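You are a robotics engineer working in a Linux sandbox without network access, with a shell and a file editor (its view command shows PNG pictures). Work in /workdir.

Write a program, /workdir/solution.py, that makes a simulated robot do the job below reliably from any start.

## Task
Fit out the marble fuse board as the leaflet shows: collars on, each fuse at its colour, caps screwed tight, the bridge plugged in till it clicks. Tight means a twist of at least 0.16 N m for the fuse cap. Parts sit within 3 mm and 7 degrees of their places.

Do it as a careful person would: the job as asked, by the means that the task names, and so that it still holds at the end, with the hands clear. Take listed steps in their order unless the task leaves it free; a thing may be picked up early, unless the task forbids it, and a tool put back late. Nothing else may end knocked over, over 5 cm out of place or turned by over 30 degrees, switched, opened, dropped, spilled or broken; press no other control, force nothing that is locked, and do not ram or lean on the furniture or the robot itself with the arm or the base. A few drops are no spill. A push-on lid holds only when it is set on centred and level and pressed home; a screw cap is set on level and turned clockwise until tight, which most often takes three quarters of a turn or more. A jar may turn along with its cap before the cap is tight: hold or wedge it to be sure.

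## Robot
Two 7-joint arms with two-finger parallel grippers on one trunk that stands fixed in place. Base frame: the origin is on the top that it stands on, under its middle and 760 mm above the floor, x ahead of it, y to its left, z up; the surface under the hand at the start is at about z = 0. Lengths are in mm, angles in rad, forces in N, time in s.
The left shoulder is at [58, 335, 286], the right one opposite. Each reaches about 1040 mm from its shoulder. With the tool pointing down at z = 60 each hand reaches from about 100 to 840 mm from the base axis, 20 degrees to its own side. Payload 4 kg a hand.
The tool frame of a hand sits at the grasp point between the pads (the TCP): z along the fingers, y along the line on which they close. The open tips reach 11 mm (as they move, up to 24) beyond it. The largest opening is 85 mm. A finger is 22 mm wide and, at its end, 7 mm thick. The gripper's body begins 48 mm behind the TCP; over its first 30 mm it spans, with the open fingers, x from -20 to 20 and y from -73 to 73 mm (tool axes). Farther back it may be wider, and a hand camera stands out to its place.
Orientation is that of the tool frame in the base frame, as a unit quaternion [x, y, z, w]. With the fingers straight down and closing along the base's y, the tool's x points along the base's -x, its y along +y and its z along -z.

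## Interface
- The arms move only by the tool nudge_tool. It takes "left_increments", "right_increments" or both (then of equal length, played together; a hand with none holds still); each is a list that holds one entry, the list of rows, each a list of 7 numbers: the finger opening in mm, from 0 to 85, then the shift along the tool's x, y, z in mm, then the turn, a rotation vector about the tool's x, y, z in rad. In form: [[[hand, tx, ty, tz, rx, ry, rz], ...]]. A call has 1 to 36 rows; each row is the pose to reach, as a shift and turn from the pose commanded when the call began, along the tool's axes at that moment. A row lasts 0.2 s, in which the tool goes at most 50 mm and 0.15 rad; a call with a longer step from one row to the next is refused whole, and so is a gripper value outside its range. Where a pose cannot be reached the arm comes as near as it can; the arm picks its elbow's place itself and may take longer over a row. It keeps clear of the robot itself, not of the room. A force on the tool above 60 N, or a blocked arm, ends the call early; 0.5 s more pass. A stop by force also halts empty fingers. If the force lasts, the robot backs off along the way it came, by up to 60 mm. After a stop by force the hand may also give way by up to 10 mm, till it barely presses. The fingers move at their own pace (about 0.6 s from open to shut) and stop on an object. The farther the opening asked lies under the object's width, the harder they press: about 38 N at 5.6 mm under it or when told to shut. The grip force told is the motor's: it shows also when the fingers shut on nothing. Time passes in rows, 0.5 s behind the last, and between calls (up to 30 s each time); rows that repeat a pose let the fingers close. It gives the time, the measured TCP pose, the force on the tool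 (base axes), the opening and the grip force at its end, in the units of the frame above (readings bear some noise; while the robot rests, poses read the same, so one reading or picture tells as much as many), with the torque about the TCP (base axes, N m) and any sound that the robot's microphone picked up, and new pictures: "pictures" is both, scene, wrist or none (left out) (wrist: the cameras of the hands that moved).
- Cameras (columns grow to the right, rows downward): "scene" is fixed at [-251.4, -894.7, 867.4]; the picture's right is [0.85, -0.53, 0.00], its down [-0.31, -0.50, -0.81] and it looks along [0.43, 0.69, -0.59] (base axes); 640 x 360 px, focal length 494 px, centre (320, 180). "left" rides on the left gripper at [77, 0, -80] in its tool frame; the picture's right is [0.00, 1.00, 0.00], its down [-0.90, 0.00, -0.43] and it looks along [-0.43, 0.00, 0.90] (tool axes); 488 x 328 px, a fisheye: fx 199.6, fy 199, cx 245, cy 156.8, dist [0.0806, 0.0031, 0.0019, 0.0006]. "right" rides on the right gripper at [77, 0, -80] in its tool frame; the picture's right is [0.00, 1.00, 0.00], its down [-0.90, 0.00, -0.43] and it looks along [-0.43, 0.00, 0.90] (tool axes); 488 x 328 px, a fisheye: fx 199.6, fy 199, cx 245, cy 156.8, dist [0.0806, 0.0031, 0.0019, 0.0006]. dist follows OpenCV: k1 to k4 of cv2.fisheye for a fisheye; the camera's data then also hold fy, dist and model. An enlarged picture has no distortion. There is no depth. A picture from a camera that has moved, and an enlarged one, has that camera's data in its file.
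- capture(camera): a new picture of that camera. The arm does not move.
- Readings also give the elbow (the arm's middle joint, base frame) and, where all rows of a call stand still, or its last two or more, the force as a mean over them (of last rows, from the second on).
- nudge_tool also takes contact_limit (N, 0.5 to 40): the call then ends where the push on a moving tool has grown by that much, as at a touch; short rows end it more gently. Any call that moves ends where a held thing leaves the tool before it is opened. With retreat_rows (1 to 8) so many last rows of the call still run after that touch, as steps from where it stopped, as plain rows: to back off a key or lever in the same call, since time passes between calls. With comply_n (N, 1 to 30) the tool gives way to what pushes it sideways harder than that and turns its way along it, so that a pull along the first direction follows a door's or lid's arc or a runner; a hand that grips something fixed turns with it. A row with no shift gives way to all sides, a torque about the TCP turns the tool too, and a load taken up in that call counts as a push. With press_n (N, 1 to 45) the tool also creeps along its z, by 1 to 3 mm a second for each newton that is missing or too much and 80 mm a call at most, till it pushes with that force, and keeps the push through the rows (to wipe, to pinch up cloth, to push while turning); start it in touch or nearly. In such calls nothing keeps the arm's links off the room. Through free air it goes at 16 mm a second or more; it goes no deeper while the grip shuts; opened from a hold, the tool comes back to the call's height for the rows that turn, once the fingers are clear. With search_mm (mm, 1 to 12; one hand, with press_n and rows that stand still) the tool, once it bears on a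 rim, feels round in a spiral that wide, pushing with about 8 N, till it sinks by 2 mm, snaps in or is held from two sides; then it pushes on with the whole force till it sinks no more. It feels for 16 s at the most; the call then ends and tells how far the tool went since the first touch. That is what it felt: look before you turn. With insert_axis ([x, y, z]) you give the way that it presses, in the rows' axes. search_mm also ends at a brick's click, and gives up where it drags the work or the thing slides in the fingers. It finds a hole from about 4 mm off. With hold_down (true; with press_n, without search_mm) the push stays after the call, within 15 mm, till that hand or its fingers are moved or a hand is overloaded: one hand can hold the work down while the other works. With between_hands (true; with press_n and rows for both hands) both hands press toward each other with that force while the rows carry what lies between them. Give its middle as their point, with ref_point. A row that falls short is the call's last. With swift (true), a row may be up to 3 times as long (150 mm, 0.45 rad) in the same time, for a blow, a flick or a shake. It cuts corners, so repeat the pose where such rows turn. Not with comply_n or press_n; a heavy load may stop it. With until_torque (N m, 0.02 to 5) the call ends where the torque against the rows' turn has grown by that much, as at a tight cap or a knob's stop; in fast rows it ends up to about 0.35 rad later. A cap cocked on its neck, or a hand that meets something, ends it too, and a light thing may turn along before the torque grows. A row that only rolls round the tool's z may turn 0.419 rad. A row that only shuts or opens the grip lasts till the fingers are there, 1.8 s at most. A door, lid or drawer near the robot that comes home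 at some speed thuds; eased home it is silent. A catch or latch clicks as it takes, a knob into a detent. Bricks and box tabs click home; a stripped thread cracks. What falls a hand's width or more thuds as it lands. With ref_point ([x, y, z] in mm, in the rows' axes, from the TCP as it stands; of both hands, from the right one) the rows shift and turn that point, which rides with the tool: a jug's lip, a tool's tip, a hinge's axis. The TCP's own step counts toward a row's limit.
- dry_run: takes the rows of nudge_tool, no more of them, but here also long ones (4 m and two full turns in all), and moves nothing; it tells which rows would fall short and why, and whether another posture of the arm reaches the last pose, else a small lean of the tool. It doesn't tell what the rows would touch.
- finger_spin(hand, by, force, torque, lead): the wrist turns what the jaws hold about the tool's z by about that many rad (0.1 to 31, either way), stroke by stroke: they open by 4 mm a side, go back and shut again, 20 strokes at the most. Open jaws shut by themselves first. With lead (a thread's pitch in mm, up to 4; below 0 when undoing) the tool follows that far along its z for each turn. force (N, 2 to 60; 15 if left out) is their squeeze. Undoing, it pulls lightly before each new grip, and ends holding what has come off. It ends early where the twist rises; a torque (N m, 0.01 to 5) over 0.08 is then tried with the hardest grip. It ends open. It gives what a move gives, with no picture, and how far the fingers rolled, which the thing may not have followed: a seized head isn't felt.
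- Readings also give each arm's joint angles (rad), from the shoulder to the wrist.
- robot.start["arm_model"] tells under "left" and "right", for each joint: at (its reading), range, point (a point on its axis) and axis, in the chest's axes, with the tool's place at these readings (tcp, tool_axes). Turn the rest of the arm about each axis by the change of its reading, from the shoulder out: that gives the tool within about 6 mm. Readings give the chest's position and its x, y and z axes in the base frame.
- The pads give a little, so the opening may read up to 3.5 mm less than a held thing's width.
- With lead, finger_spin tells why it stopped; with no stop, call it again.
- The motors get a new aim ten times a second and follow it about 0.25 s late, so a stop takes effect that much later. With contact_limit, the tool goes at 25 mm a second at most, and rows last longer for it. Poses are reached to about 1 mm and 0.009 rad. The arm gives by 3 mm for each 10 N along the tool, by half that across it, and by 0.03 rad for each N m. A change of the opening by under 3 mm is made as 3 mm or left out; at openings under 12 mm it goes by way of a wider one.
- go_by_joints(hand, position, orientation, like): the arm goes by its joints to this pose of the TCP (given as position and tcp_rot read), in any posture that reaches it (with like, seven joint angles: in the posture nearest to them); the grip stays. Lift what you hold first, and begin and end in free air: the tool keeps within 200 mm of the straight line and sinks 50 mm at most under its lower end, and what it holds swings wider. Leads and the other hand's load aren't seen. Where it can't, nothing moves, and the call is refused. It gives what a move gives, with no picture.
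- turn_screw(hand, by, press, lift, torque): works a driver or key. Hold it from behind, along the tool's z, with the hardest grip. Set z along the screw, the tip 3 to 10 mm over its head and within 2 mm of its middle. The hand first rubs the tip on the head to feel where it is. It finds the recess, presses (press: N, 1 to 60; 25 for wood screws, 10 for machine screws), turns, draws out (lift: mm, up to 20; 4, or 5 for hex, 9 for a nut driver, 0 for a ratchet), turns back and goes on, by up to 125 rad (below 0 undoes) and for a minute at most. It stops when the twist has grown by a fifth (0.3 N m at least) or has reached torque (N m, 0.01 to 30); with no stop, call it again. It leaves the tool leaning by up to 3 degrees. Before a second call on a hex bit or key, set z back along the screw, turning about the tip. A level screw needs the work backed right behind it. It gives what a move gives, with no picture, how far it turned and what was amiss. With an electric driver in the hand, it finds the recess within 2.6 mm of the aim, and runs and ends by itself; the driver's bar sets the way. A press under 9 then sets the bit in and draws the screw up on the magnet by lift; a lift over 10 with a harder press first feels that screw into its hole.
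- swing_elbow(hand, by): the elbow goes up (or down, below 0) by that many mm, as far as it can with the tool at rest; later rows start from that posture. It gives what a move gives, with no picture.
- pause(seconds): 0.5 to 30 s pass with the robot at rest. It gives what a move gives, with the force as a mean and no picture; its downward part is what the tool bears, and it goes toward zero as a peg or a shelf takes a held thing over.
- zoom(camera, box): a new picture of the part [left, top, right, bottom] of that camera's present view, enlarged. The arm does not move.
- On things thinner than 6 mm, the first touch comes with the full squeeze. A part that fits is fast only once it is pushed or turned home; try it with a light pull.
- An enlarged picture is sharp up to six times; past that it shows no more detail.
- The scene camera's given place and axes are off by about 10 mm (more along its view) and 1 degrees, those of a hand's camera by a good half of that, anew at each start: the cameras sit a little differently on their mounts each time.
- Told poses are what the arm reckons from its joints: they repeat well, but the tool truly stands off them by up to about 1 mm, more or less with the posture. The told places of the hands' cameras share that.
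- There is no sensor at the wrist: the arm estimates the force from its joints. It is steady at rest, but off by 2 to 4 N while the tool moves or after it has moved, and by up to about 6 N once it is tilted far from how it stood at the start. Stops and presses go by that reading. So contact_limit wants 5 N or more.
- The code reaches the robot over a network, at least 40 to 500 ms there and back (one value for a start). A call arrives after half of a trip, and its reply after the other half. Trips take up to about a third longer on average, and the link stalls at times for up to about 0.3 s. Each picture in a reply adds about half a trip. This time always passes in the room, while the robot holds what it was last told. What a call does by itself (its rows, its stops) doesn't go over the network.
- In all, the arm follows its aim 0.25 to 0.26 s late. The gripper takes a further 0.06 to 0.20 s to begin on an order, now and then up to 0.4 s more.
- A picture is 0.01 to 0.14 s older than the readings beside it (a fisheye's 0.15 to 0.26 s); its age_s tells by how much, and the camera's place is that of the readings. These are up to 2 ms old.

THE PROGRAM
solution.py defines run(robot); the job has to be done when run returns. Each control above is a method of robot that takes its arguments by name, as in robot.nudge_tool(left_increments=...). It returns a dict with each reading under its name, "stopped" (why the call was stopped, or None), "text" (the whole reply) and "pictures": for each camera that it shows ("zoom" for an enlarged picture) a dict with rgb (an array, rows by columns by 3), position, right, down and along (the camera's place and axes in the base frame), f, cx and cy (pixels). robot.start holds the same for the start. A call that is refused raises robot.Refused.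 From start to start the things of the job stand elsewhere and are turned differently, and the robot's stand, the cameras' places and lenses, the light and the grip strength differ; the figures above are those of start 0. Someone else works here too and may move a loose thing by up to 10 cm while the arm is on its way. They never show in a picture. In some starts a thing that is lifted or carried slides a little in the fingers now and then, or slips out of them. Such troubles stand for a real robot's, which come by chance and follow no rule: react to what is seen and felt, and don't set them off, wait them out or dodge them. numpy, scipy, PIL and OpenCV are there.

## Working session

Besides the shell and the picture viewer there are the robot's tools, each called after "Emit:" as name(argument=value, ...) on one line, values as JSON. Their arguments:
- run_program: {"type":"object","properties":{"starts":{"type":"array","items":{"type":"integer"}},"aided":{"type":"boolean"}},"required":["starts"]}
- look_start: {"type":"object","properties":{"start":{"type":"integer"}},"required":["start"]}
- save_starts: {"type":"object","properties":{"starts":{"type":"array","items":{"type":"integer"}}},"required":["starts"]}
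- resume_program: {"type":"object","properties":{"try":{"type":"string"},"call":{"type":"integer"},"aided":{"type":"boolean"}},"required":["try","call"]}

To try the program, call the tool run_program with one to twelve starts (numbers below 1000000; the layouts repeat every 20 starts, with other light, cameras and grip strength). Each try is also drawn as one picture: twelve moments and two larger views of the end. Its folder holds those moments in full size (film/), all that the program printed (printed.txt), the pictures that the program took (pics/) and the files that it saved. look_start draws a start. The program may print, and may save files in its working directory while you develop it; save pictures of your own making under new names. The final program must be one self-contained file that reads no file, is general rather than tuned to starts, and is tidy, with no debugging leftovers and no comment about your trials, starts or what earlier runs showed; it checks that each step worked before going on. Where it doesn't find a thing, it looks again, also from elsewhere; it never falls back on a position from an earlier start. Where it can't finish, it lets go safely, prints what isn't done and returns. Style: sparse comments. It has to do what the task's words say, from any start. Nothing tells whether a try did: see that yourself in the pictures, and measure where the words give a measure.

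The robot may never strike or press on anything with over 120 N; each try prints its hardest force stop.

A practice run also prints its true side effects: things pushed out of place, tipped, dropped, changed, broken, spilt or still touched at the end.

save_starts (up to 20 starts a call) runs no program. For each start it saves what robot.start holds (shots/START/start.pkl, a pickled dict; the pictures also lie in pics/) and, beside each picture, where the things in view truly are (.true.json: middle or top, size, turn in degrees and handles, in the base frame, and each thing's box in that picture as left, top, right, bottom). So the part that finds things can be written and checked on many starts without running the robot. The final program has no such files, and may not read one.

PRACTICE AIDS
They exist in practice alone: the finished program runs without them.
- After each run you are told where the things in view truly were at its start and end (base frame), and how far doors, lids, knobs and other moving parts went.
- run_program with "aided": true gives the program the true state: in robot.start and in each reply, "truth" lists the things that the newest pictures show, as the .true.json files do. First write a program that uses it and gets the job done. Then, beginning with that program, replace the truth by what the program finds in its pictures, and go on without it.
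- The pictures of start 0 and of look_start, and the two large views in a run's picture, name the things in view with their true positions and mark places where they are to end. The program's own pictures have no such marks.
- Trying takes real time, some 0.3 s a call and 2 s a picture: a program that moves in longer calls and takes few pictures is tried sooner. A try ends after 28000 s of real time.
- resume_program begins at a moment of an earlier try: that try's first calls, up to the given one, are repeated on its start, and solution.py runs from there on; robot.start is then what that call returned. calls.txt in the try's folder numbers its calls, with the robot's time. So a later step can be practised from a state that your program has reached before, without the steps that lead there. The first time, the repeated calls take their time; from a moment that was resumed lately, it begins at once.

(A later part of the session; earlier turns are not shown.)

```bash
cd /workdir && cat src/a_head.py src/b_solid.py src/b_things.py
```

```text
"""Fits out the marble fuse board: collars, fuses, caps, bridge.

Every thing is found by fitting a small solid model to pictures of the hand cameras.
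Lengths are in mm and angles in rad; a pose is a 4 x 4 matrix.
"""
import copy
import dataclasses
import functools
import itertools

import cv2
import numpy as np
from scipy import ndimage
from scipy.spatial import ConvexHull
from scipy.spatial.transform import Rotation, Slerp

HANDS = ('left', 'right')
OTHER = {'left': 'right', 'right': 'left'}
X, Y, Z = np.eye(3)


def shift(x=0.0, y=0.0, z=0.0):
    pose = np.eye(4)
    pose[:3, 3] = x, y, z
    return pose


def turn(vector):
    pose = np.eye(4)
    pose[:3, :3] = Rotation.from_rotvec(vector).as_matrix()
    return pose


def rotvec(pose):
    return Rotation.from_matrix(pose[..., :3, :3]).as_rotvec()


def apply(pose, points):
    return points @ np.swapaxes(pose[..., :3, :3], -1, -2) + (pose[..., None, :3, 3] if pose.ndim > 2 else pose[:3, 3])


def unit(v):
    return v / (np.linalg.norm(v, axis=-1, keepdims=True) + 1e-12)


def wrap(angle):
    return (angle + np.pi) % (2 * np.pi) - np.pi


def downward(yaw, lean=0.0):
    """Tool pointing down; a positive lean raises the side that carries the camera."""
    return turn(Z * yaw) @ np.diag([-1.0, 1.0, -1.0, 1.0]) @ turn(Y * lean)


inv = np.linalg.inv
norm = np.linalg.norm


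# ---------------------------------------------------------------- solid models

STUFFS = 12
OTHER_STUFF, WHITE, BRASS, DARK, GREEN, RED, BLUE, WOOD, TABLE, GLASS, GLOSS, SHEEN = range(STUFFS)


def box(stuff, x, y, z, bevel=0.0):
    return 'box', (x[0], y[0], z[0], x[1], y[1], z[1], bevel, stuff)


def tube(stuff, z, radius, bore=0.0, at=(0.0, 0.0)):
    low, high = radius if isinstance(radius, tuple) else (radius, radius)
    return 'tube', (*at, *z, low, high, bore, stuff)


class Solid:
    """Boxes and upright, possibly tapered or hollow cylinders, each of one stuff."""

    def __init__(self, *pieces, pitch=2.0):
        self.boxes = np.array([p for kind, p in pieces if kind == 'box'], float).reshape(-1, 8)
        self.tubes = np.array([p for kind, p in pieces if kind == 'tube'], float).reshape(-1, 8)
        self.stuff = np.r_[self.boxes[:, 7], self.tubes[:, 7]].astype(int)
        self.pitch = pitch
        edges = [e for b in self.boxes for e in self.box_edges(b)] + [e for t in self.tubes for e in self.rims(t)]
        self.edges = np.concatenate(edges)
        self.low, self.high = self.edges[:, :3].min(0), self.edges[:, :3].max(0)
        self.middle = (self.low + self.high) / 2
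        self.radius = norm(self.edges[:, :3] - self.middle, axis=1).max()

    def spread(self, length):
        count = int(np.clip(length / self.pitch, 1, 48))
        return (np.arange(count) + 0.5) / count

    def box_edges(self, b):
        """Rows of place, direction, the way in to the centre of the bevel, and its radius."""
        for k, i, j in ((0, 1, 2), (1, 2, 0), (2, 0, 1)):
            s = self.spread(b[k + 3] - b[k] - 2 * b[6])
            for high_i, high_j in itertools.product((0, 1), repeat=2):
                rows = np.zeros((len(s), 10))
                rows[:, k] = b[k] + b[6] + s * (b[k + 3] - b[k] - 2 * b[6])
                rows[:, [i, j, 3 + k, 9]] = b[i + 3 * high_i], b[j + 3 * high_j], 1, b[6]
                rows[:, [6 + i, 6 + j]] = b[6] * (1 - 2 * high_i), b[6] * (1 - 2 * high_j)
                yield rows

    def rims(self, t):
        for z, r in ((t[2], t[4]), (t[3], t[5]), (t[2], t[6]), (t[3], t[6])):
            if r > 0:
                a = 2 * np.pi * self.spread(max(2 * np.pi * r, 12 * self.pitch))
                rows = np.zeros((len(a), 10))
                rows[:, :5] = np.c_[t[0] + r * np.cos(a), t[1] + r * np.sin(a), 0 * a + z, -np.sin(a), np.cos(a)]
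                yield rows

    def outline(self, eye):
        """All edges, with the flanks of the cylinders as they are seen from the eye."""
        rows = [self.edges]
        for x, y, z0, z1, r0, r1, _, _ in self.tubes[self.tubes[:, 3] - self.tubes[:, 2] > 1.5]:
            to = eye - (x, y, z0)
            cosine = (r0 + (r1 - r0) * to[2] / (z1 - z0)) / (norm(to[:2]) + 1e-9)
            s = self.spread(z1 - z0)[:, None]
            for sign in (1, -1) if abs(cosine) < 1 else ():
                a = np.arctan2(to[1], to[0]) + sign * np.arccos(cosine)
                low, high = (np.array([x + r * np.cos(a), y + r * np.sin(a), z]) for r, z in ((r0, z0), (r1, z1)))
                rows.append(np.c_[low + s * (high - low), 0 * s + unit(high - low), np.zeros((len(s), 4))])
        return np.concatenate(rows)

    def cast(self, eye, rays):
        """Distance to the first hit, and its stuff, for each ray."""
        rays = np.where(np.abs(rays) < 1e-7, 1e-7, rays).astype(np.float32)
        dx, dy, dz = rays.T[:, :, None]
        near = ((self.boxes[:, :3] - eye).astype(np.float32)[None] / rays[:, None]).T
        far = ((self.boxes[:, 3:6] - eye).astype(np.float32)[None] / rays[:, None]).T
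        enter, leave = np.minimum(near, far).max(0).T, np.maximum(near, far).min(0).T
        hits = [np.where((enter <= leave) & (enter > 0), enter, np.inf)]
        if len(self.tubes):
            x, y, z0, z1, r0, r1, bore, _ = (self.tubes - [*eye, eye[2], 0, 0, 0, 0]).T.astype(np.float32)
            slope = (r1 - r0) / (z1 - z0)
            best = np.full((len(rays), len(x)), np.inf, np.float32)
            for z, r in ((z0, r0), (z1, r1)):
                t = z / dz
                off = (t * dx - x) ** 2 + (t * dy - y) ** 2
                best = np.where((off <= r * r) & (off >= bore * bore) & (t > 0) & (t < best), t, best)
            for r, k, sign in ((r0 - slope * z0, slope, -1), (bore, 0 * slope, 1)):
                a = dx * dx + dy * dy - (k * dz) ** 2 + 1e-9
                b = dx * x + dy * y + k * r * dz
                square = b * b - a * (x * x + y * y - r * r)
                t = (b + sign * np.sqrt(np.maximum(square, 0))) / a
                best = np.where((square > 0) & (t * dz >= z0) & (t * dz <= z1) & (t > 0) & (t < best), t, best)
            hits.append(best)
        hits = np.concatenate(hits, 1)
        far = hits.min(1)
        return far, np.where(np.isfinite(far), self.stuff[hits.argmin(1)], OTHER_STUFF)

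    def distance(self, points):
        """Signed distance from the surface, with the bores filled."""
        best = np.full(points.shape[:-1], np.inf, np.float32)
        x, y, z = np.moveaxis(points, -1, 0)
        gaps = [(np.maximum(b[0] - x, x - b[3]), np.maximum(b[1] - y, y - b[4]), np.maximum(b[2] - z, z - b[5]))
                for b in self.boxes]
        gaps += [(np.hypot(x - t[0], y - t[1]) - max(t[4], t[5]), np.maximum(t[2] - z, z - t[3])) for t in self.tubes]
        for gap in gaps:
            gap = np.array(gap)
            best = np.minimum(best, norm(np.maximum(gap, 0), axis=0) + np.minimum(gap.max(0), 0))
        return best


def cast_all(things, eye, rays):
    """Like Solid.cast for pairs of solid and pose; also tells which of them was hit."""
    far, stuff, which = np.full(len(rays), np.inf), np.zeros(len(rays), int), np.full(len(rays), -1)
    for k, (solid, pose) in enumerate(things):
        to = apply(pose, solid.middle) - eye
        near = np.flatnonzero(to @ to - np.maximum(rays @ to, 0) ** 2 < solid.radius ** 2 + 25)
        t, s = solid.cast(apply(inv(pose), eye), rays[near] @ pose[:3, :3])
        front = t < far[near]
        far[near[front]], stuff[near[front]], which[near[front]] = t[front], s[front], k
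    return far, stuff, which


SOCKETS = {'green': (-68.0, -14.0), 'red': (0.0, -14.0), 'blue': (68.0, -14.0)}
PAINT = {'green': GREEN, 'red': RED, 'blue': BLUE}
PLUG = (66.0, 49.0)


def board_model():
    pieces = [box(WHITE, (-107, 107), (-75, 75), (0, 20), bevel=3),
              box(WHITE, (-93, 6), (39, 59), (20, 33)),
              box(WHITE, (PLUG[0] - 23, PLUG[0] + 23), (PLUG[1] - 12, PLUG[1] + 12), (20, 38))]
    pieces += [tube(BRASS, (33, 35.4), 3.4, at=(x, 49)) for x in range(-80, 0, 18)]
    pieces += [tube(DARK, (38, 38.1), 2.7, at=(PLUG[0] + x, PLUG[1])) for x in (-9.5, 9.5)]
    for colour, (x, y) in SOCKETS.items():
        pieces += [box(PAINT[colour], (x - 28.9, x + 28.9), (-70, -46), (20, 20.2)),
                   box(WHITE, (x - 27.8, x + 27.8), (y - 27.8, y + 27.8), (20, 25.5)),
                   tube(WHITE, (25.5, 36), 26, at=(x, y)),
                   tube(BRASS, (36, 58.3), 17.3, bore=15.6, at=(x, y)),
                   tube(OTHER_STUFF, (36, 54), 15.5, at=(x, y))]
    return Solid(*pieces, pitch=3.0)


def fuse_model(paint):
    return Solid(tube(BRASS, (0, 6), 4), tube(WHITE, (6, 12), (6, 11)), tube(WHITE, (12, 24.7), 11),
                 tube(paint, (24.7, 44.5), 11.1), tube(WHITE, (44.5, 46.3), (11, 10.7)), tube(BRASS, (46.3, 50), 8.8),
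                 tube(paint, (50, 50.1), 6), pitch=1.5)


BOARD = board_model()
PLATE = box(WOOD, (-75, 75), (-115, 115), (0, 10))
PLATES = (Solid(PLATE, box(WOOD, (25, 55), (-110, 110), (10, 32)), pitch=4.0),
          Solid(PLATE, box(WOOD, (28, 52), (-100, -50), (10, 26)), pitch=3.0))
MODELS = {
    'collar': Solid(*[tube(stuff, z, 24.8, bore=18.4) for stuff, z in ((DARK, (0, 1.7)), (GLOSS, (1.7, 16.3)), (DARK, (16.3, 18)))],
                    *[tube(SHEEN, (z, z + 0.05), 23.5, bore=19.4) for z in (-0.05, 18)]),
    'cap': Solid(tube(BRASS, (0, 12.9), 15, bore=13), tube(WHITE, (12.9, 26.8), 18.75, bore=12.5),
                 tube(WHITE, (26.8, 36), (18.75, 17.35)), tube(GLASS, (36, 36.05), 5.7)),
    'bridge': Solid(box(DARK, (-19.8, 19.8), (-8.9, 8.9), (14.4, 42), bevel=2.3),
                    *[tube(BRASS, (0.3, 14.4), 2.2, at=(x, 0)) for x in (-9.5, 9.5)], pitch=1.5),
    **{colour + ' fuse': fuse_model(paint) for colour, paint in PAINT.items()},
}
KEY_STUFF = {'collar': DARK, 'bridge': DARK, 'cap': WHITE, **{c + ' fuse': paint for c, paint in PAINT.items()}}
ARM_BASE = Solid(tube(OTHER_STUFF, (0, 290), 56), pitch=12.0)


def tip_reach(opening):
    """How far the finger tips stand out beyond the TCP; the fingers swing on links."""
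    return np.sqrt(57.15 ** 2 - (opening / 2 - 4.9) ** 2) - 32.04


@functools.lru_cache(maxsize=None)
def hand_model(opening):
    half, tip = opening / 2, tip_reach(opening)
    pieces = [box(DARK, (-20, 20), (-40, 40), (-85, -48)), box(DARK, (-48, 42), (-42, 42), (-140, -72)),
              box(DARK, (-45, 85), (-45, 45), (-170, -135)), box(DARK, (60, 102), (-25, 25), (-115, -70))]
    for side in (-1, 1):
        for x, y, z in ((11, (half, half + 7.5), (tip - 37.5, tip)),
                        (10, (half + 7.5, half + 12), (tip - 37.5, tip - 16)),
                        (15, (half + 1, half + 24), (tip - 50, tip - 33)),
                        (20, (min(half, 20), min(half + 42, 73)), (-85, tip - 48))):
            pieces.append(box(DARK, (-x, x), sorted(side * v for v in y), z))
    return Solid(*pieces, pitch=7.0)
```

```bash
cd /workdir && cat src/b_colours.py src/c_see.py src/c_find.py
```

```text
# Shades of each stuff, in hundredths of a natural log: weight; the mean lightness, redness and blueness;
# their spreads; and how redness goes with lightness, and blueness with both.
COLOURS = (
    (WHITE, 0.15, 495, 10, -20, 25, 7, 9, 0.0, 0.0, -1.2),
    (WHITE, 0.90, 538, 0, 0, 24, 4.5, 5.5, -0.09, 0.12, -0.5),
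    (BRASS, 0.08, 385, 35, -146, 29, 13, 28, -0.12, -0.8, 0.0),
    (BRASS, 0.15, 440, 29, -176, 26, 7, 27, -0.08, 1.1, -1.1),
    (BRASS, 0.25, 495, 21, -72, 28, 6, 17, -0.14, 0.4, -2.5),
    (DARK, 0.30, 370, 40, -80, 32, 8, 27, -0.09, -0.4, -1.5),
    (DARK, 0.30, 350, 8, -12, 45, 14, 12, 0.0, 0.0, -0.5),
    (DARK, 0.60, 435, 16, -14, 36, 8, 8, -0.16, 0.1, -0.6),
    (GREEN, 0.15, 435, -75, -65, 35, 20, 16, 0.2, 0.2, 0.3),
    (GREEN, 0.55, 484, -58, -47, 28, 14, 9, 0.5, 0.14, 0.6),
    (RED, 0.25, 430, 115, -70, 35, 20, 26, -0.4, 0.45, -0.7),
    (RED, 0.40, 492, 80, -21, 25, 16, 11, -0.6, 0.15, -0.4),
    (BLUE, 0.15, 440, -60, 56, 35, 28, 13, 0.0, 0.0, -0.25),
    (BLUE, 0.50, 502, -42, 46, 25, 14, 10, 0.5, 0.0, -0.6),
    (WOOD, 0.15, 440, 35, -92, 30, 8, 25, -0.08, 0.1, -3.5),
    (WOOD, 1.20, 513, 21, -36, 25, 6, 10, -0.2, 0.27, -1.4),
    (TABLE, 1.30, 486, -24, -8, 24, 7, 5.5, 0.09, 0.08, 0.15),
    (TABLE, 0.25, 435, -23, -13, 35, 8, 8, 0.0, 0.07, 0.0),
)
LOOKS = np.eye(STUFFS, dtype=np.float32)
LOOKS[OTHER_STUFF] = 0
LOOKS[BRASS, [WOOD, WHITE]] = 0.3
LOOKS[DARK, WHITE] = 0.2
LOOKS[WHITE, WOOD] = 0.2
LOOKS[[GREEN, RED, BLUE], DARK] = 0.25
LOOKS[GLASS] = 1 - LOOKS[WHITE]
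LOOKS[GLOSS, [DARK, BRASS, WOOD, TABLE, WHITE]] = 1.0, 0.8, 0.6, 0.4, 0.3
LOOKS[SHEEN, [DARK, WHITE]] = 1.0, 0.8
LIGHTNESS = np.full(STUFFS, 0.5)
LIGHTNESS[[WHITE, DARK, GLASS, GLOSS, OTHER_STUFF]] = 1.0, 0.0, 0.3, 0.3, 0.7


# ---------------------------------------------------------------- seeing

FLAT = (10, 10, 0.4, 0.002, 0.002, 0.1)
ROUGHLY_FLAT = (10, 10, 8, 0.015, 0.015, 0.1)
SURE = 0.3


def colour_table():
    """For each colour, with the marble at 200, the chance of each stuff."""
    levels = np.log((np.arange(48) + 0.5) ** 2 / 8 + 12)
    r, g, b = (c.ravel() for c in np.meshgrid(levels, levels, levels, indexing='ij'))
    tone = np.c_[(r + g + b) / 3, r - g, b - g] * 100
    odds = np.zeros((len(tone), STUFFS))
    odds[:, OTHER_STUFF] = 2e-8
    for stuff, weight, light, red, blue, *spread, red_slope, blue_slope, blue_by_red in COLOURS:
        off = tone - (light, red, blue)
        off[:, 2] -= blue_slope * off[:, 0] + blue_by_red * off[:, 1]
        off[:, 1] -= red_slope * off[:, 0]
        odds[:, stuff] += weight / np.prod(spread) * (1 + np.sum((off / spread) ** 2, 1) / 12) ** -7.5
    return (odds / odds.sum(1, keepdims=True)).astype(np.float32).reshape(48, 48, 48, STUFFS)


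class Camera:
    """What is known of a hand's camera: its place on the tool and the colour that it gives to marble."""

    table = None

    def __init__(self, mount):
        self.told = self.mount = mount
        self.white = np.array([185.0, 172.0, 158.0])
        if Camera.table is None:
            Camera.table = colour_table()

    def chances(self, colours):
        cell = np.clip(np.sqrt(colours * (1600 / self.white)), 0, 47).astype(np.uint8)
        return self.table[cell[..., 0], cell[..., 1], cell[..., 2]]


class View:
    """An enlarged picture, with the hands that stood in it."""

    def __init__(self, picture, camera, tool, hands):
        self.rgb = cv2.GaussianBlur(picture['rgb'].astype(np.float32), (0, 0), 0.7)
        self.f, self.centre = picture['f'], np.array([picture['cx'], picture['cy']]) - 0.5
        self.size = np.array(self.rgb.shape[1::-1])
        self.camera, self.tool, self.hands = camera, tool, hands

    @property
    def pose(self):
        return self.tool @ self.camera.mount

    @property
    def eye(self):
        return self.pose[:3, 3]

    def project(self, points):
        local = apply(inv(self.pose), points)
        return local[..., :2] / np.maximum(local[..., 2:], 1e-3) * self.f + self.centre

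    def rays(self, pixels):
        return unit(np.c_[(pixels - self.centre) / self.f, np.ones(len(pixels))]) @ self.pose[:3, :3].T

    def shows(self, pixels, margin=3):
        return np.all((pixels > margin) & (pixels < self.size - 1 - margin), -1)

    def colours(self, pixels):
        flat = np.clip(pixels, -9, 9999).reshape(-1, 2).astype(np.float32)
        rows = np.resize(flat, (len(flat) // 1024 + 1, 1024, 2))
        found = cv2.remap(self.rgb, rows, None, cv2.INTER_LINEAR, borderMode=cv2.BORDER_REPLICATE)
        return found.reshape(-1, 3)[:len(flat)].reshape(*pixels.shape[:-1], 3)

    def chances(self, pixels):
        return self.camera.chances(self.colours(pixels))

    def surface(self, solid, pose, others, count=22):
        """Pixels on a grid at which the solid shows, their stuff, and which share of it they are."""
        pixels = self.project(apply(pose, solid.edges[:, :3]))
        low, high = np.clip([pixels.min(0), pixels.max(0)], -self.size, 2 * self.size)
        grid = np.stack(np.meshgrid(*np.linspace(low, high, count).T), -1).reshape(-1, 2)
        far, stuff, _ = cast_all([(solid, pose)], self.eye, self.rays(grid))
        grid, stuff, far = (a[np.isfinite(far)] for a in (grid, stuff, far))
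        seen = self.shows(grid) & (cast_all([*others, *self.hands], self.eye, self.rays(grid))[0] > far - 3)
        return grid[seen], stuff[seen], seen.sum() / max(len(seen), 1)

    def likeness(self, solid, pose, others, count=22):
        """How well the colours agree with the solid at that pose, from 0 to 1."""
        pixels, stuff, _ = self.surface(solid, pose, others, count)
        match = np.sum(self.chances(pixels) * LOOKS[stuff], 1)
        kinds = [(np.sqrt(np.sum(stuff == s)), match[stuff == s].mean()) for s in set(stuff) - {OTHER_STUFF}]
        return sum(n * m for n, m in kinds) / (sum(n for n, _ in kinds) + 0.5)


class Edges:
    """The edges of a solid that a view should show, each with the steps in colour found across it."""

    def __init__(self, view, solid, pose, others, reach):
        self.view = view
        eye = apply(inv(pose), view.eye)
        rows = solid.outline(eye)
        shown = view.shows(view.project(apply(pose, rows[:, :3])))
        rows, flank = rows[shown], np.flatnonzero(shown) >= len(solid.edges)
        sight = rows[:, :3] - eye
        depth = norm(sight, axis=1)
        across = unit(np.cross(rows[:, 3:6], sight))
        (far_a, a), (far_b, b) = (solid.cast(eye, unit(sight + s * across)) for s in (-0.12, 0.12))
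        gap_a, gap_b = np.minimum(far_a - depth, 99), np.minimum(far_b - depth, 99)
        step = np.abs(gap_a - gap_b) > 2.5
        keep = (np.abs(np.minimum(gap_a, gap_b)) < np.where(flank, 5, 0.9)) & (step | (a != b) & (rows[:, 9] == 0))
        keep &= (a != OTHER_STUFF) | (b != OTHER_STUFF)
        keep &= norm(np.cross(rows[:, 3:6], unit(sight)), axis=1) > 0.3
        for side in (-1.5, 1.5):
            rays = unit(sight[keep] + side * across[keep]) @ pose[:3, :3].T
            keep[keep] = cast_all([*others, *view.hands], view.eye, rays)[0] > depth[keep] - 4
        outward = across * np.where(gap_a < gap_b, 1, -1)[:, None]
        self.points = (rows[:, :3] + rows[:, 6:9] + rows[:, 9:] * outward)[keep]
        self.count = len(self.points)
        if not self.count:
            return
        world = apply(pose, self.points)
        self.start = view.project(world)
        along = unit(view.project(world + 0.1 * rows[keep, 3:6] @ pose[:3, :3].T) - self.start)
        normal = along[:, ::-1] * (1, -1)
        side = np.sum((view.project(world + 0.1 * across[keep] @ pose[:3, :3].T) - self.start) * normal, 1)
        self.normal = normal * np.sign(side)[:, None]
        self.scale = view.f / np.median(depth[keep])
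        self.search(along, a[keep], b[keep], reach)

    def search(self, along, a, b, reach):
        pace = max(0.8, reach * self.scale / 14, self.scale / 5)
        width = int(np.clip(1.0 * self.scale / pace, 2, 5))
        half = int(reach * self.scale / pace) + width + 3
        offsets = np.arange(-half, half + 1) * pace
        line = self.start[:, None] + offsets[:, None] * self.normal[:, None]
        colours = np.mean([self.view.colours(line + s * pace * along[:, None]) for s in (-1.5, 0, 1.5)], 0)
        slope = norm(np.gradient(colours, axis=1), axis=2)
        strength = slope / (slope + 3 + 0.03 * colours.mean(2))
        chances = self.view.camera.chances(colours)
        is_a, is_b = (np.sum(chances * LOOKS[s][:, None], 2) for s in (a, b))
        lead = is_a - is_b
        change = np.r_[-np.ones(width), 0, np.ones(width)] / -width
        change = ndimage.correlate1d(lead, change, axis=1, mode='nearest')
        change /= np.where((a == OTHER_STUFF) | (b == OTHER_STUFF), 0.8, 1.4)[:, None]
        lighter = -np.gradient(colours.mean(2), axis=1) * 1.7 / (slope + 1e-6)
        change += 0.5 * lighter * np.clip(LIGHTNESS[a] - LIGHTNESS[b], -0.6, 0.6)[:, None]
        before, after = np.roll(slope, 1, 1), np.roll(slope, -1, 1)
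        peak = (slope >= before) & (slope > after) & self.view.shows(line, 1)
        peak[:, [0, -1]] = False
        self.offsets = offsets + pace * np.clip((after - before) / (4 * slope - 2 * after - 2 * before + 1e-6), -1, 1)
        self.quality = peak * strength ** 2 * np.clip(0.2 + change, 0, 1)

    def match(self, pose, blur):
        """For each edge, how far off the matching step lies, in pixels, and the weight of that match."""
        now = np.sum((self.view.project(apply(pose, self.points)) - self.start) * self.normal, 1)
        off = self.offsets - now[:, None]
        share = self.quality * np.exp(-0.5 * (off / (blur * self.scale + 0.4)) ** 2)
        total = share.sum(1)
        return np.sum(share * off, 1) / (total + 1e-9), total / (total + 0.12)

    def slopes(self, pose, frame):
        """Change of each edge's offset with a shift and turn of the solid in that frame."""
        world = apply(pose, self.points)
        local = apply(inv(self.view.pose), world)
        push = np.c_[self.normal, -np.sum(self.normal * local[:, :2], 1) / local[:, 2]] * self.view.f / local[:, 2:]
        push = push @ self.view.pose[:3, :3].T @ frame[:3, :3]
        return np.c_[push, np.cross(apply(inv(frame), world), push)]


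def nudged(frame, step):
    return frame @ shift(*step[:3]) @ turn(step[3:]) @ inv(frame)


def fit(solid, pose, views, others, doubt, axes=None, reach=5.0, mount_doubt=None):
    """The pose, near the one given, at which the solid's edges lie on those in the views, and their support.

    doubt is how far off the given pose may be: along and about the axes, or else those of the base.
    With mount_doubt the place of the camera on the tool is fitted too.
    """
    frame = shift(*apply(pose, solid.middle))
    if axes is not None:
        frame[:3, :3] = axes[:3, :3]
    prior = 1 / np.r_[doubt, [] if mount_doubt is None else mount_doubt] ** 2
    camera, given, state = views[0].camera, pose, np.zeros(len(prior))
    mount, support = camera.mount, 0.0
    for span in [r for r in (reach, reach / 2, reach / 4) if r > 1.6] + [1.5]:
        sets = [e for e in (Edges(view, solid, pose, others, span) for view in views) if e.count > 5]
        if not sets:
            return pose, 0.0
        for blur in span * np.array([0.6, 0.45, 0.35, 0.25, 0.2, 0.2]):
            matrix, pull, weights = np.diag(prior), -prior * state, []
            for edges in sets:
                off, weight = edges.match(pose, blur)
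                slopes = edges.slopes(pose, shift(*state[:3] @ frame[:3, :3].T) @ frame)
                if mount_doubt is not None:
                    slopes = np.c_[slopes, -edges.slopes(pose, edges.view.pose)]
                weights.append(weight)
                weight = weight * min(1, 60 / edges.count) / ((0.1 + 0.5 * blur) * edges.scale + 0.3) ** 2
                matrix, pull = matrix + slopes.T * weight @ slopes, pull + slopes.T * weight @ off
            state = state + np.linalg.solve(matrix, pull)
            pose = nudged(frame, state[:6]) @ given
            if mount_doubt is not None:
                camera.mount = mount @ nudged(np.eye(4), state[6:])
            support = np.concatenate(weights).mean()
    return pose, support


# ---------------------------------------------------------------- finding

class Scene:
    """The board, the wooden plates, the loose parts and the parts that are fitted."""

    def __init__(self, robot):
        self.robot = robot
        self.board = None
        self.plates = []
        self.loose = []
        self.fitted = {}

    def things(self, but=None, board=True, loose=True):
        things = [*self.plates, *[(part.solid, part.pose) for part in self.loose if loose and part is not but]]
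        things += [(MODELS[kind], self.board @ seat) for kind, seat in self.fitted.values()]
        return things + [(BOARD, self.board)] if board and self.board is not None else things

    def ground(self, points):
        """Height of what a loose part would rest on at these places."""
        height = np.zeros(len(points))
        slabs = [(solid.boxes[0], pose) for solid, pose in self.plates + [(BOARD, self.board)] if pose is not None]
        for slab, pose in slabs:
            inside = np.all(np.abs(apply(inv(pose), points)[:, :2]) < slab[3:5], 1)
            height[inside] = slab[5]
        return height


class Part:
    def __init__(self, kind, pose, score):
        self.kind, self.pose, self.score = kind, pose, score
        self.solid = MODELS[kind]

    @property
    def middle(self):
        return apply(self.pose, self.solid.middle)


@functools.lru_cache(maxsize=None)
def stances(kind):
    """The ways in which a part can rest on z = 0, with its middle above the origin."""
    solid = MODELS[kind]
    upright, upturned, lying = np.eye(4), turn(X * np.pi), turn(X * np.pi / 2)
    ways = {'collar': [(upright, 1, 1), (lying, 6, 2)],
            'bridge': [(upright, 9, 2), (lying, 18, 1), (upturned, 6, 2), (turn(Y * np.pi / 2), 12, 1)]}
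    poses = []
    for way, count, fold in ways.get(kind, [(upright, 1, 1), (upturned, 1, 1), (lying, 16, 1)]):
        pose = way @ shift(*-solid.middle)
        pose = shift(z=-apply(pose, solid.edges[:, :3])[:, 2].min()) @ pose
        poses += [turn(Z * 2 * np.pi * k / count / fold) @ pose for k in range(count)]
    return np.array(poses)


def plan_of(view, height, pitch):
    """Places on a level grid that the view shows clear of the hands, their pixels, and the grid's shape."""
    x, y = np.meshgrid(np.arange(20, 720, pitch), np.arange(-720, 720, pitch), indexing='ij')
    places = np.stack([x, y, 0 * x + height], -1).astype(float)
    pixels = view.project(places)
    seen = view.shows(pixels)
    seen[seen] = np.isinf(cast_all(view.hands, view.eye, unit(places[seen] - view.eye))[0])
    return places, pixels, seen


def chance_plan(view, height, pitch):
    places, pixels, seen = plan_of(view, height, pitch)
    chances = np.zeros((*seen.shape, STUFFS), np.float32)
    chances[seen] = view.chances(pixels[seen])
    return places, chances


def blobs(places, mask, least, most):
    marks, count = ndimage.label(mask)
    sizes = np.bincount(marks.ravel())
    return [places[marks == k] for k in range(1, count + 1) if least <= sizes[k] <= most]


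def find_board(views, others):
    """Starts from the row of coloured labels; any two of them fix the board."""
    guesses = []
    for view in views:
        places, chances = chance_plan(view, 20, 3)
        labels = [(SOCKETS[colour][0], blob.mean(0)) for colour, paint in PAINT.items()
                  for blob in blobs(places, ndimage.gaussian_filter(chances[..., paint], 1) > 0.35, 55, 260)]
        for (x_a, a), (x_b, b) in itertools.combinations(labels, 2):
            if x_b > x_a and abs(norm(b - a) - (x_b - x_a)) < 16:
                pose = shift(*(a + b)[:2] / 2) @ turn(Z * np.arctan2(*(b - a)[1::-1])) @ shift(-(x_a + x_b) / 2, 58)
                guesses.append((view.likeness(BOARD, pose, others, 40), pose, view))
    best = 0.0, None
    for _, pose, view in sorted(guesses, key=lambda g: -g[0])[:4]:
        pose, support = fit(BOARD, pose, [view], others, ROUGHLY_FLAT, reach=12)
        best = max(best, (support * view.likeness(BOARD, pose, others, 40), pose), key=lambda b: b[0])
    return levelled(best[1]) if best[0] > 0.15 else None


def levelled(pose):
    return shift(*pose[:2, 3]) @ turn(Z * np.arctan2(pose[1, 0], pose[0, 0]))


def find_plates(view, others):
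    places, chances = chance_plan(view, 10, 3)
    wood = ndimage.binary_opening(chances[..., WOOD] + chances[..., BRASS] > 0.5, iterations=1)
    found = []
    for blob in blobs(places, ndimage.binary_closing(wood, iterations=2), 1500, 5000):
        centre, sides, angle = cv2.minAreaRect(blob[:, :2].astype(np.float32))
        if not np.allclose(sorted(sides), (150, 230), atol=28):
            continue
        pose = shift(*centre) @ turn(Z * np.radians(angle + 90 * (sides[0] > sides[1])))
        pose, support = fit(Solid(PLATE, pitch=4.0), pose, [view], others, FLAT, reach=12)
        tries = [(solid, levelled(pose) @ turn(Z * half)) for solid in PLATES for half in (0, np.pi)]
        scores = [block_contrast(view, *t) for t in tries]
        found.append((support, tries[np.argmax(scores)]))
    return found


def block_contrast(view, solid, pose):
    """The block on a plate is of a redder wood than the plate around it."""
    places = np.array([(x, y, 10.0) for x in range(-70, 71, 4) for y in range(-110, 111, 4)])
    block = solid.boxes[1]
    gap = np.max(np.maximum(block[:2] - places[:, :2], places[:, :2] - block[3:5]), 1)
    places[gap < 0, 2] = block[5]
    pixels = view.project(apply(pose, places))
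    colours = np.log(view.colours(pixels) + 12)
    redness = colours @ (1, -1.35, 0.35)
    wood = view.shows(pixels) & (view.chances(pixels)[:, WOOD] > 0.4)
    top, around = redness[wood & (gap < -1)], redness[wood & (gap > 6) & (gap < 30)]
    if min(len(top), len(around)) < 8:
        return 0.0
    return (np.mean(top[:, None] > around + 0.015) - 0.5) * len(top) ** 0.25


class Search:
    """Looks in one view for what the known things do not explain."""

    def __init__(self, view, scene, known=()):
        self.view, self.scene = view, scene
        self.others = [*scene.things(loose=False), *known, *scene.robot]
        pure = view.camera.chances(view.rgb)
        self.chances = pure @ LOOKS.T
        self.light = view.rgb.mean(2)
        grid = np.stack(np.meshgrid(*[np.arange(2, n + 2, 4.0) for n in view.size]), -1)
        rays = view.rays(grid.reshape(-1, 2))
        far, stuff, which = (a.reshape(grid.shape[:2]) for a in cast_all([*view.hands, *self.others], view.eye, rays))
        grow = lambda a: a.repeat(4, 0).repeat(4, 1)[:view.size[1], :view.size[0]]
        self.far = grow(far)
        self.masked = grow(ndimage.binary_dilation((which >= 0) & (which < len(view.hands)), iterations=2))
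        stuff = grow(np.where(which < 0, TABLE, stuff))
        usual = np.take_along_axis(self.chances, stuff[..., None], 2)[..., 0]
        bare = pure[..., TABLE] + pure[..., WOOD] + 0.8 * pure[..., BRASS]
        self.plain = np.clip(np.where(np.isin(stuff, (TABLE, WOOD)), bare, usual + (stuff == OTHER_STUFF)), 0, 1)

    def cells(self, pixels):
        cells = np.clip(pixels + 0.5, 0, self.view.size - 1).astype(int)
        return cells[..., 1], cells[..., 0]

    def scores(self, solid, pose, moves, count=20):
        """For each move: how well the colours in and around the solid's outline agree with it."""
        view = self.view
        corners = view.project(apply(pose, solid.edges[:, :3]))
        margin = 6 * view.f / norm(pose[:3, 3] - view.eye)
        grid = np.stack(np.meshgrid(*np.linspace(corners.min(0) - margin, corners.max(0) + margin, count).T), -1)
        grid = grid.reshape(-1, 2)
        far, stuff = solid.cast(apply(inv(pose), view.eye), view.rays(grid) @ pose[:3, :3])
        inside = np.isfinite(far)
        around = ndimage.binary_dilation(inside.reshape(count, count), iterations=count // 7).ravel() & ~inside
        pixels = grid + (view.project(pose[:3, 3] + moves) - view.project(pose[:3, 3]))[:, None]
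        cells = self.cells(pixels)
        free = view.shows(pixels, 0) & ~self.masked[cells]
        seen = free & inside & (self.far[cells] > far - 3)
        match, plain = self.chances[(*cells, stuff)], self.plain[cells]
        mean = lambda value, where: np.sum(value * where, 1) / (where.sum(1) + 1e-6)
        total, weights = 0.0, 1e-6
        for s in np.unique(stuff[inside]):
            where = seen & (stuff == s)
            weight, agree = where.sum(1) ** 0.4, mean(match, where)
            if s == GLASS:
                light = self.light[cells]
                agree = np.clip(6 - 6 * mean(light, where) / (mean(light, seen & ~where) + 1), 0, 1)
            total, weights = total + weight * np.log(0.04 + agree), weights + weight
        whole = np.minimum(1, 1.3 * mean(free, inside[None])) * np.minimum(1, 3 * mean(seen, inside[None]))
        new = np.minimum(1, 1.6 * mean(1 - plain, seen))
        return np.exp(total / weights) * mean(plain, free & around) * whole ** 2 * new

    def seeds(self, key, near, within):
        places, pixels, seen = plan_of(self.view, 28, 3)
        cells = self.cells(pixels)
        odd = np.where(seen & ~self.masked[cells], 1 - self.plain[cells], 0)
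        wide = ndimage.distance_transform_edt(odd > 0.5) > 11
        wide = ndimage.binary_propagation(wide, mask=ndimage.binary_opening(odd > 0.5, iterations=4))
        plan = odd * self.chances[(*cells, key)] * ~ndimage.binary_dilation(wide, iterations=4)
        if near is not None:
            plan *= norm(places[..., :2] - near[:2], axis=2) < within
        plan = ndimage.uniform_filter(plan, 7) * (ndimage.maximum_filter(plan, 7) > 0.5)
        for _ in range(16):
            cell = np.unravel_index(plan.argmax(), plan.shape)
            if plan[cell] < (0.22 if key in (DARK, WHITE) else 0.05):
                return
            plan[norm(places - places[cell], axis=2) < 27] = 0
            yield places[cell]

    def parts(self, kinds, near=None, within=None):
        """All parts of these kinds that the view shows, the surest first."""
        moves = np.array([(x, y, 0.0) for x in np.arange(-21, 22, 3.5) for y in np.arange(-21, 22, 3.5)])
        found = []
        for kind in kinds:
            solid, guesses, tried = MODELS[kind], [], []
            for seed in self.seeds(KEY_STUFF[kind], near, within):
                base = shift(*seed[:2], self.scene.ground(seed[None])[0])
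                for pose in base @ stances(kind):
                    score = self.scores(solid, pose, moves, 14)
                    guesses.append((score.max() * self.odds(kind, pose) ** 2, shift(*moves[score.argmax()]) @ pose))
            for score, pose in sorted(guesses, key=lambda g: -g[0]):
                rivals = [(s, t) for s, t in tried if norm(apply(t, solid.middle) - apply(pose, solid.middle)) < 24]
                if score > 0.16 and len(rivals) < 4 and all(score > 0.6 * s and t[:3, 2] @ pose[:3, 2] < 0.9 for s, t in rivals):
                    tried.append((score, pose))
                    found.append(self.settle(kind, pose, thorough=False))
        kept = []
        for part in sorted(found, key=lambda p: -p.score):
            if part.score > SURE and all(norm(part.middle - k.middle) > 26 for k in kept):
                kept.append(part)
        return kept

    def settle(self, kind, pose, thorough=True):
        """Fits a loose part from a rough pose: flat on its ground or, at an edge, propped on it."""
        solid = MODELS[kind]
        middle = apply(pose, solid.middle)
        ring = 0.7 * solid.radius * np.array([(np.cos(a), np.sin(a), 0) for a in np.arange(12) * np.pi / 6])
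        heights = self.scene.ground(middle + ring)
        up = np.abs(pose[2, :3]).argmax()
        flat = nudged(shift(*middle), np.r_[0, 0, 0, np.cross(pose[:3, up] * np.sign(pose[2, up]), Z)]) @ pose
        lowest = apply(flat, solid.edges[:, :3])[:, 2].min()
        starts = [(level, np.zeros(3), 0.025) for level in set(heights if thorough else self.scene.ground(middle[None]))]
        if len(starts) > 1:
            rise = unit(ring.T @ (heights - heights.mean()))
            starts.append((heights.min() + 0.6 * np.ptp(heights), 0.22 * np.cross(rise, Z), 0.1))
        found = []
        for level, lean, doubt in starts:
            sight = middle - self.view.eye
            start = nudged(shift(*middle), np.r_[sight * (level - lowest) / sight[2], lean]) @ flat
            fitted, support = fit(solid, start, [self.view], self.others, (5, 5, 40 * doubt, doubt, doubt, 0.25))
            found.append(Part(kind, fitted, self.judge(kind, fitted, support)))
        return max(found, key=lambda part: part.score)

    def refit(self, part):
        """Fits a loose part from its last pose, however it rests."""
        pose, support = fit(part.solid, part.pose, [self.view], self.others, (4, 4, 2, 0.06, 0.06, 0.15))
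        return Part(part.kind, pose, 0.92 * self.judge(part.kind, pose, support))

    def covers(self, part):
        pixel = self.view.project(part.middle)
        return self.view.shows(pixel, 25) and not self.masked[self.cells(pixel)]

    def judge(self, kind, pose, support):
        colours = self.scores(MODELS[kind], pose, np.zeros((1, 3)), 36)[0]
        return float(np.sqrt(support * colours)) * self.odds(kind, pose)

    def odds(self, kind, pose):
        """Lower for a way of resting that a part seldom keeps."""
        if kind == 'collar':
            return 1.0 if abs(pose[2, 2]) > 0.7 else 0.7
        if kind == 'bridge':
            holders = [apply(p, s.boxes[1, :6].reshape(2, 3).mean(0)) for s, p in self.scene.plates]
            holders += [apply(self.scene.board, np.r_[PLUG, 0])] if self.scene.board is not None else []
            held = pose[2, 2] > 0.7 and any(norm((h - pose[:3, 3])[:2]) < 25 for h in holders)
            return 1.0 if held or abs(pose[2, 1]) > 0.7 else 0.7
        return 0.8 if kind != 'cap' and pose[2, 2] < -0.7 else 1.0
```

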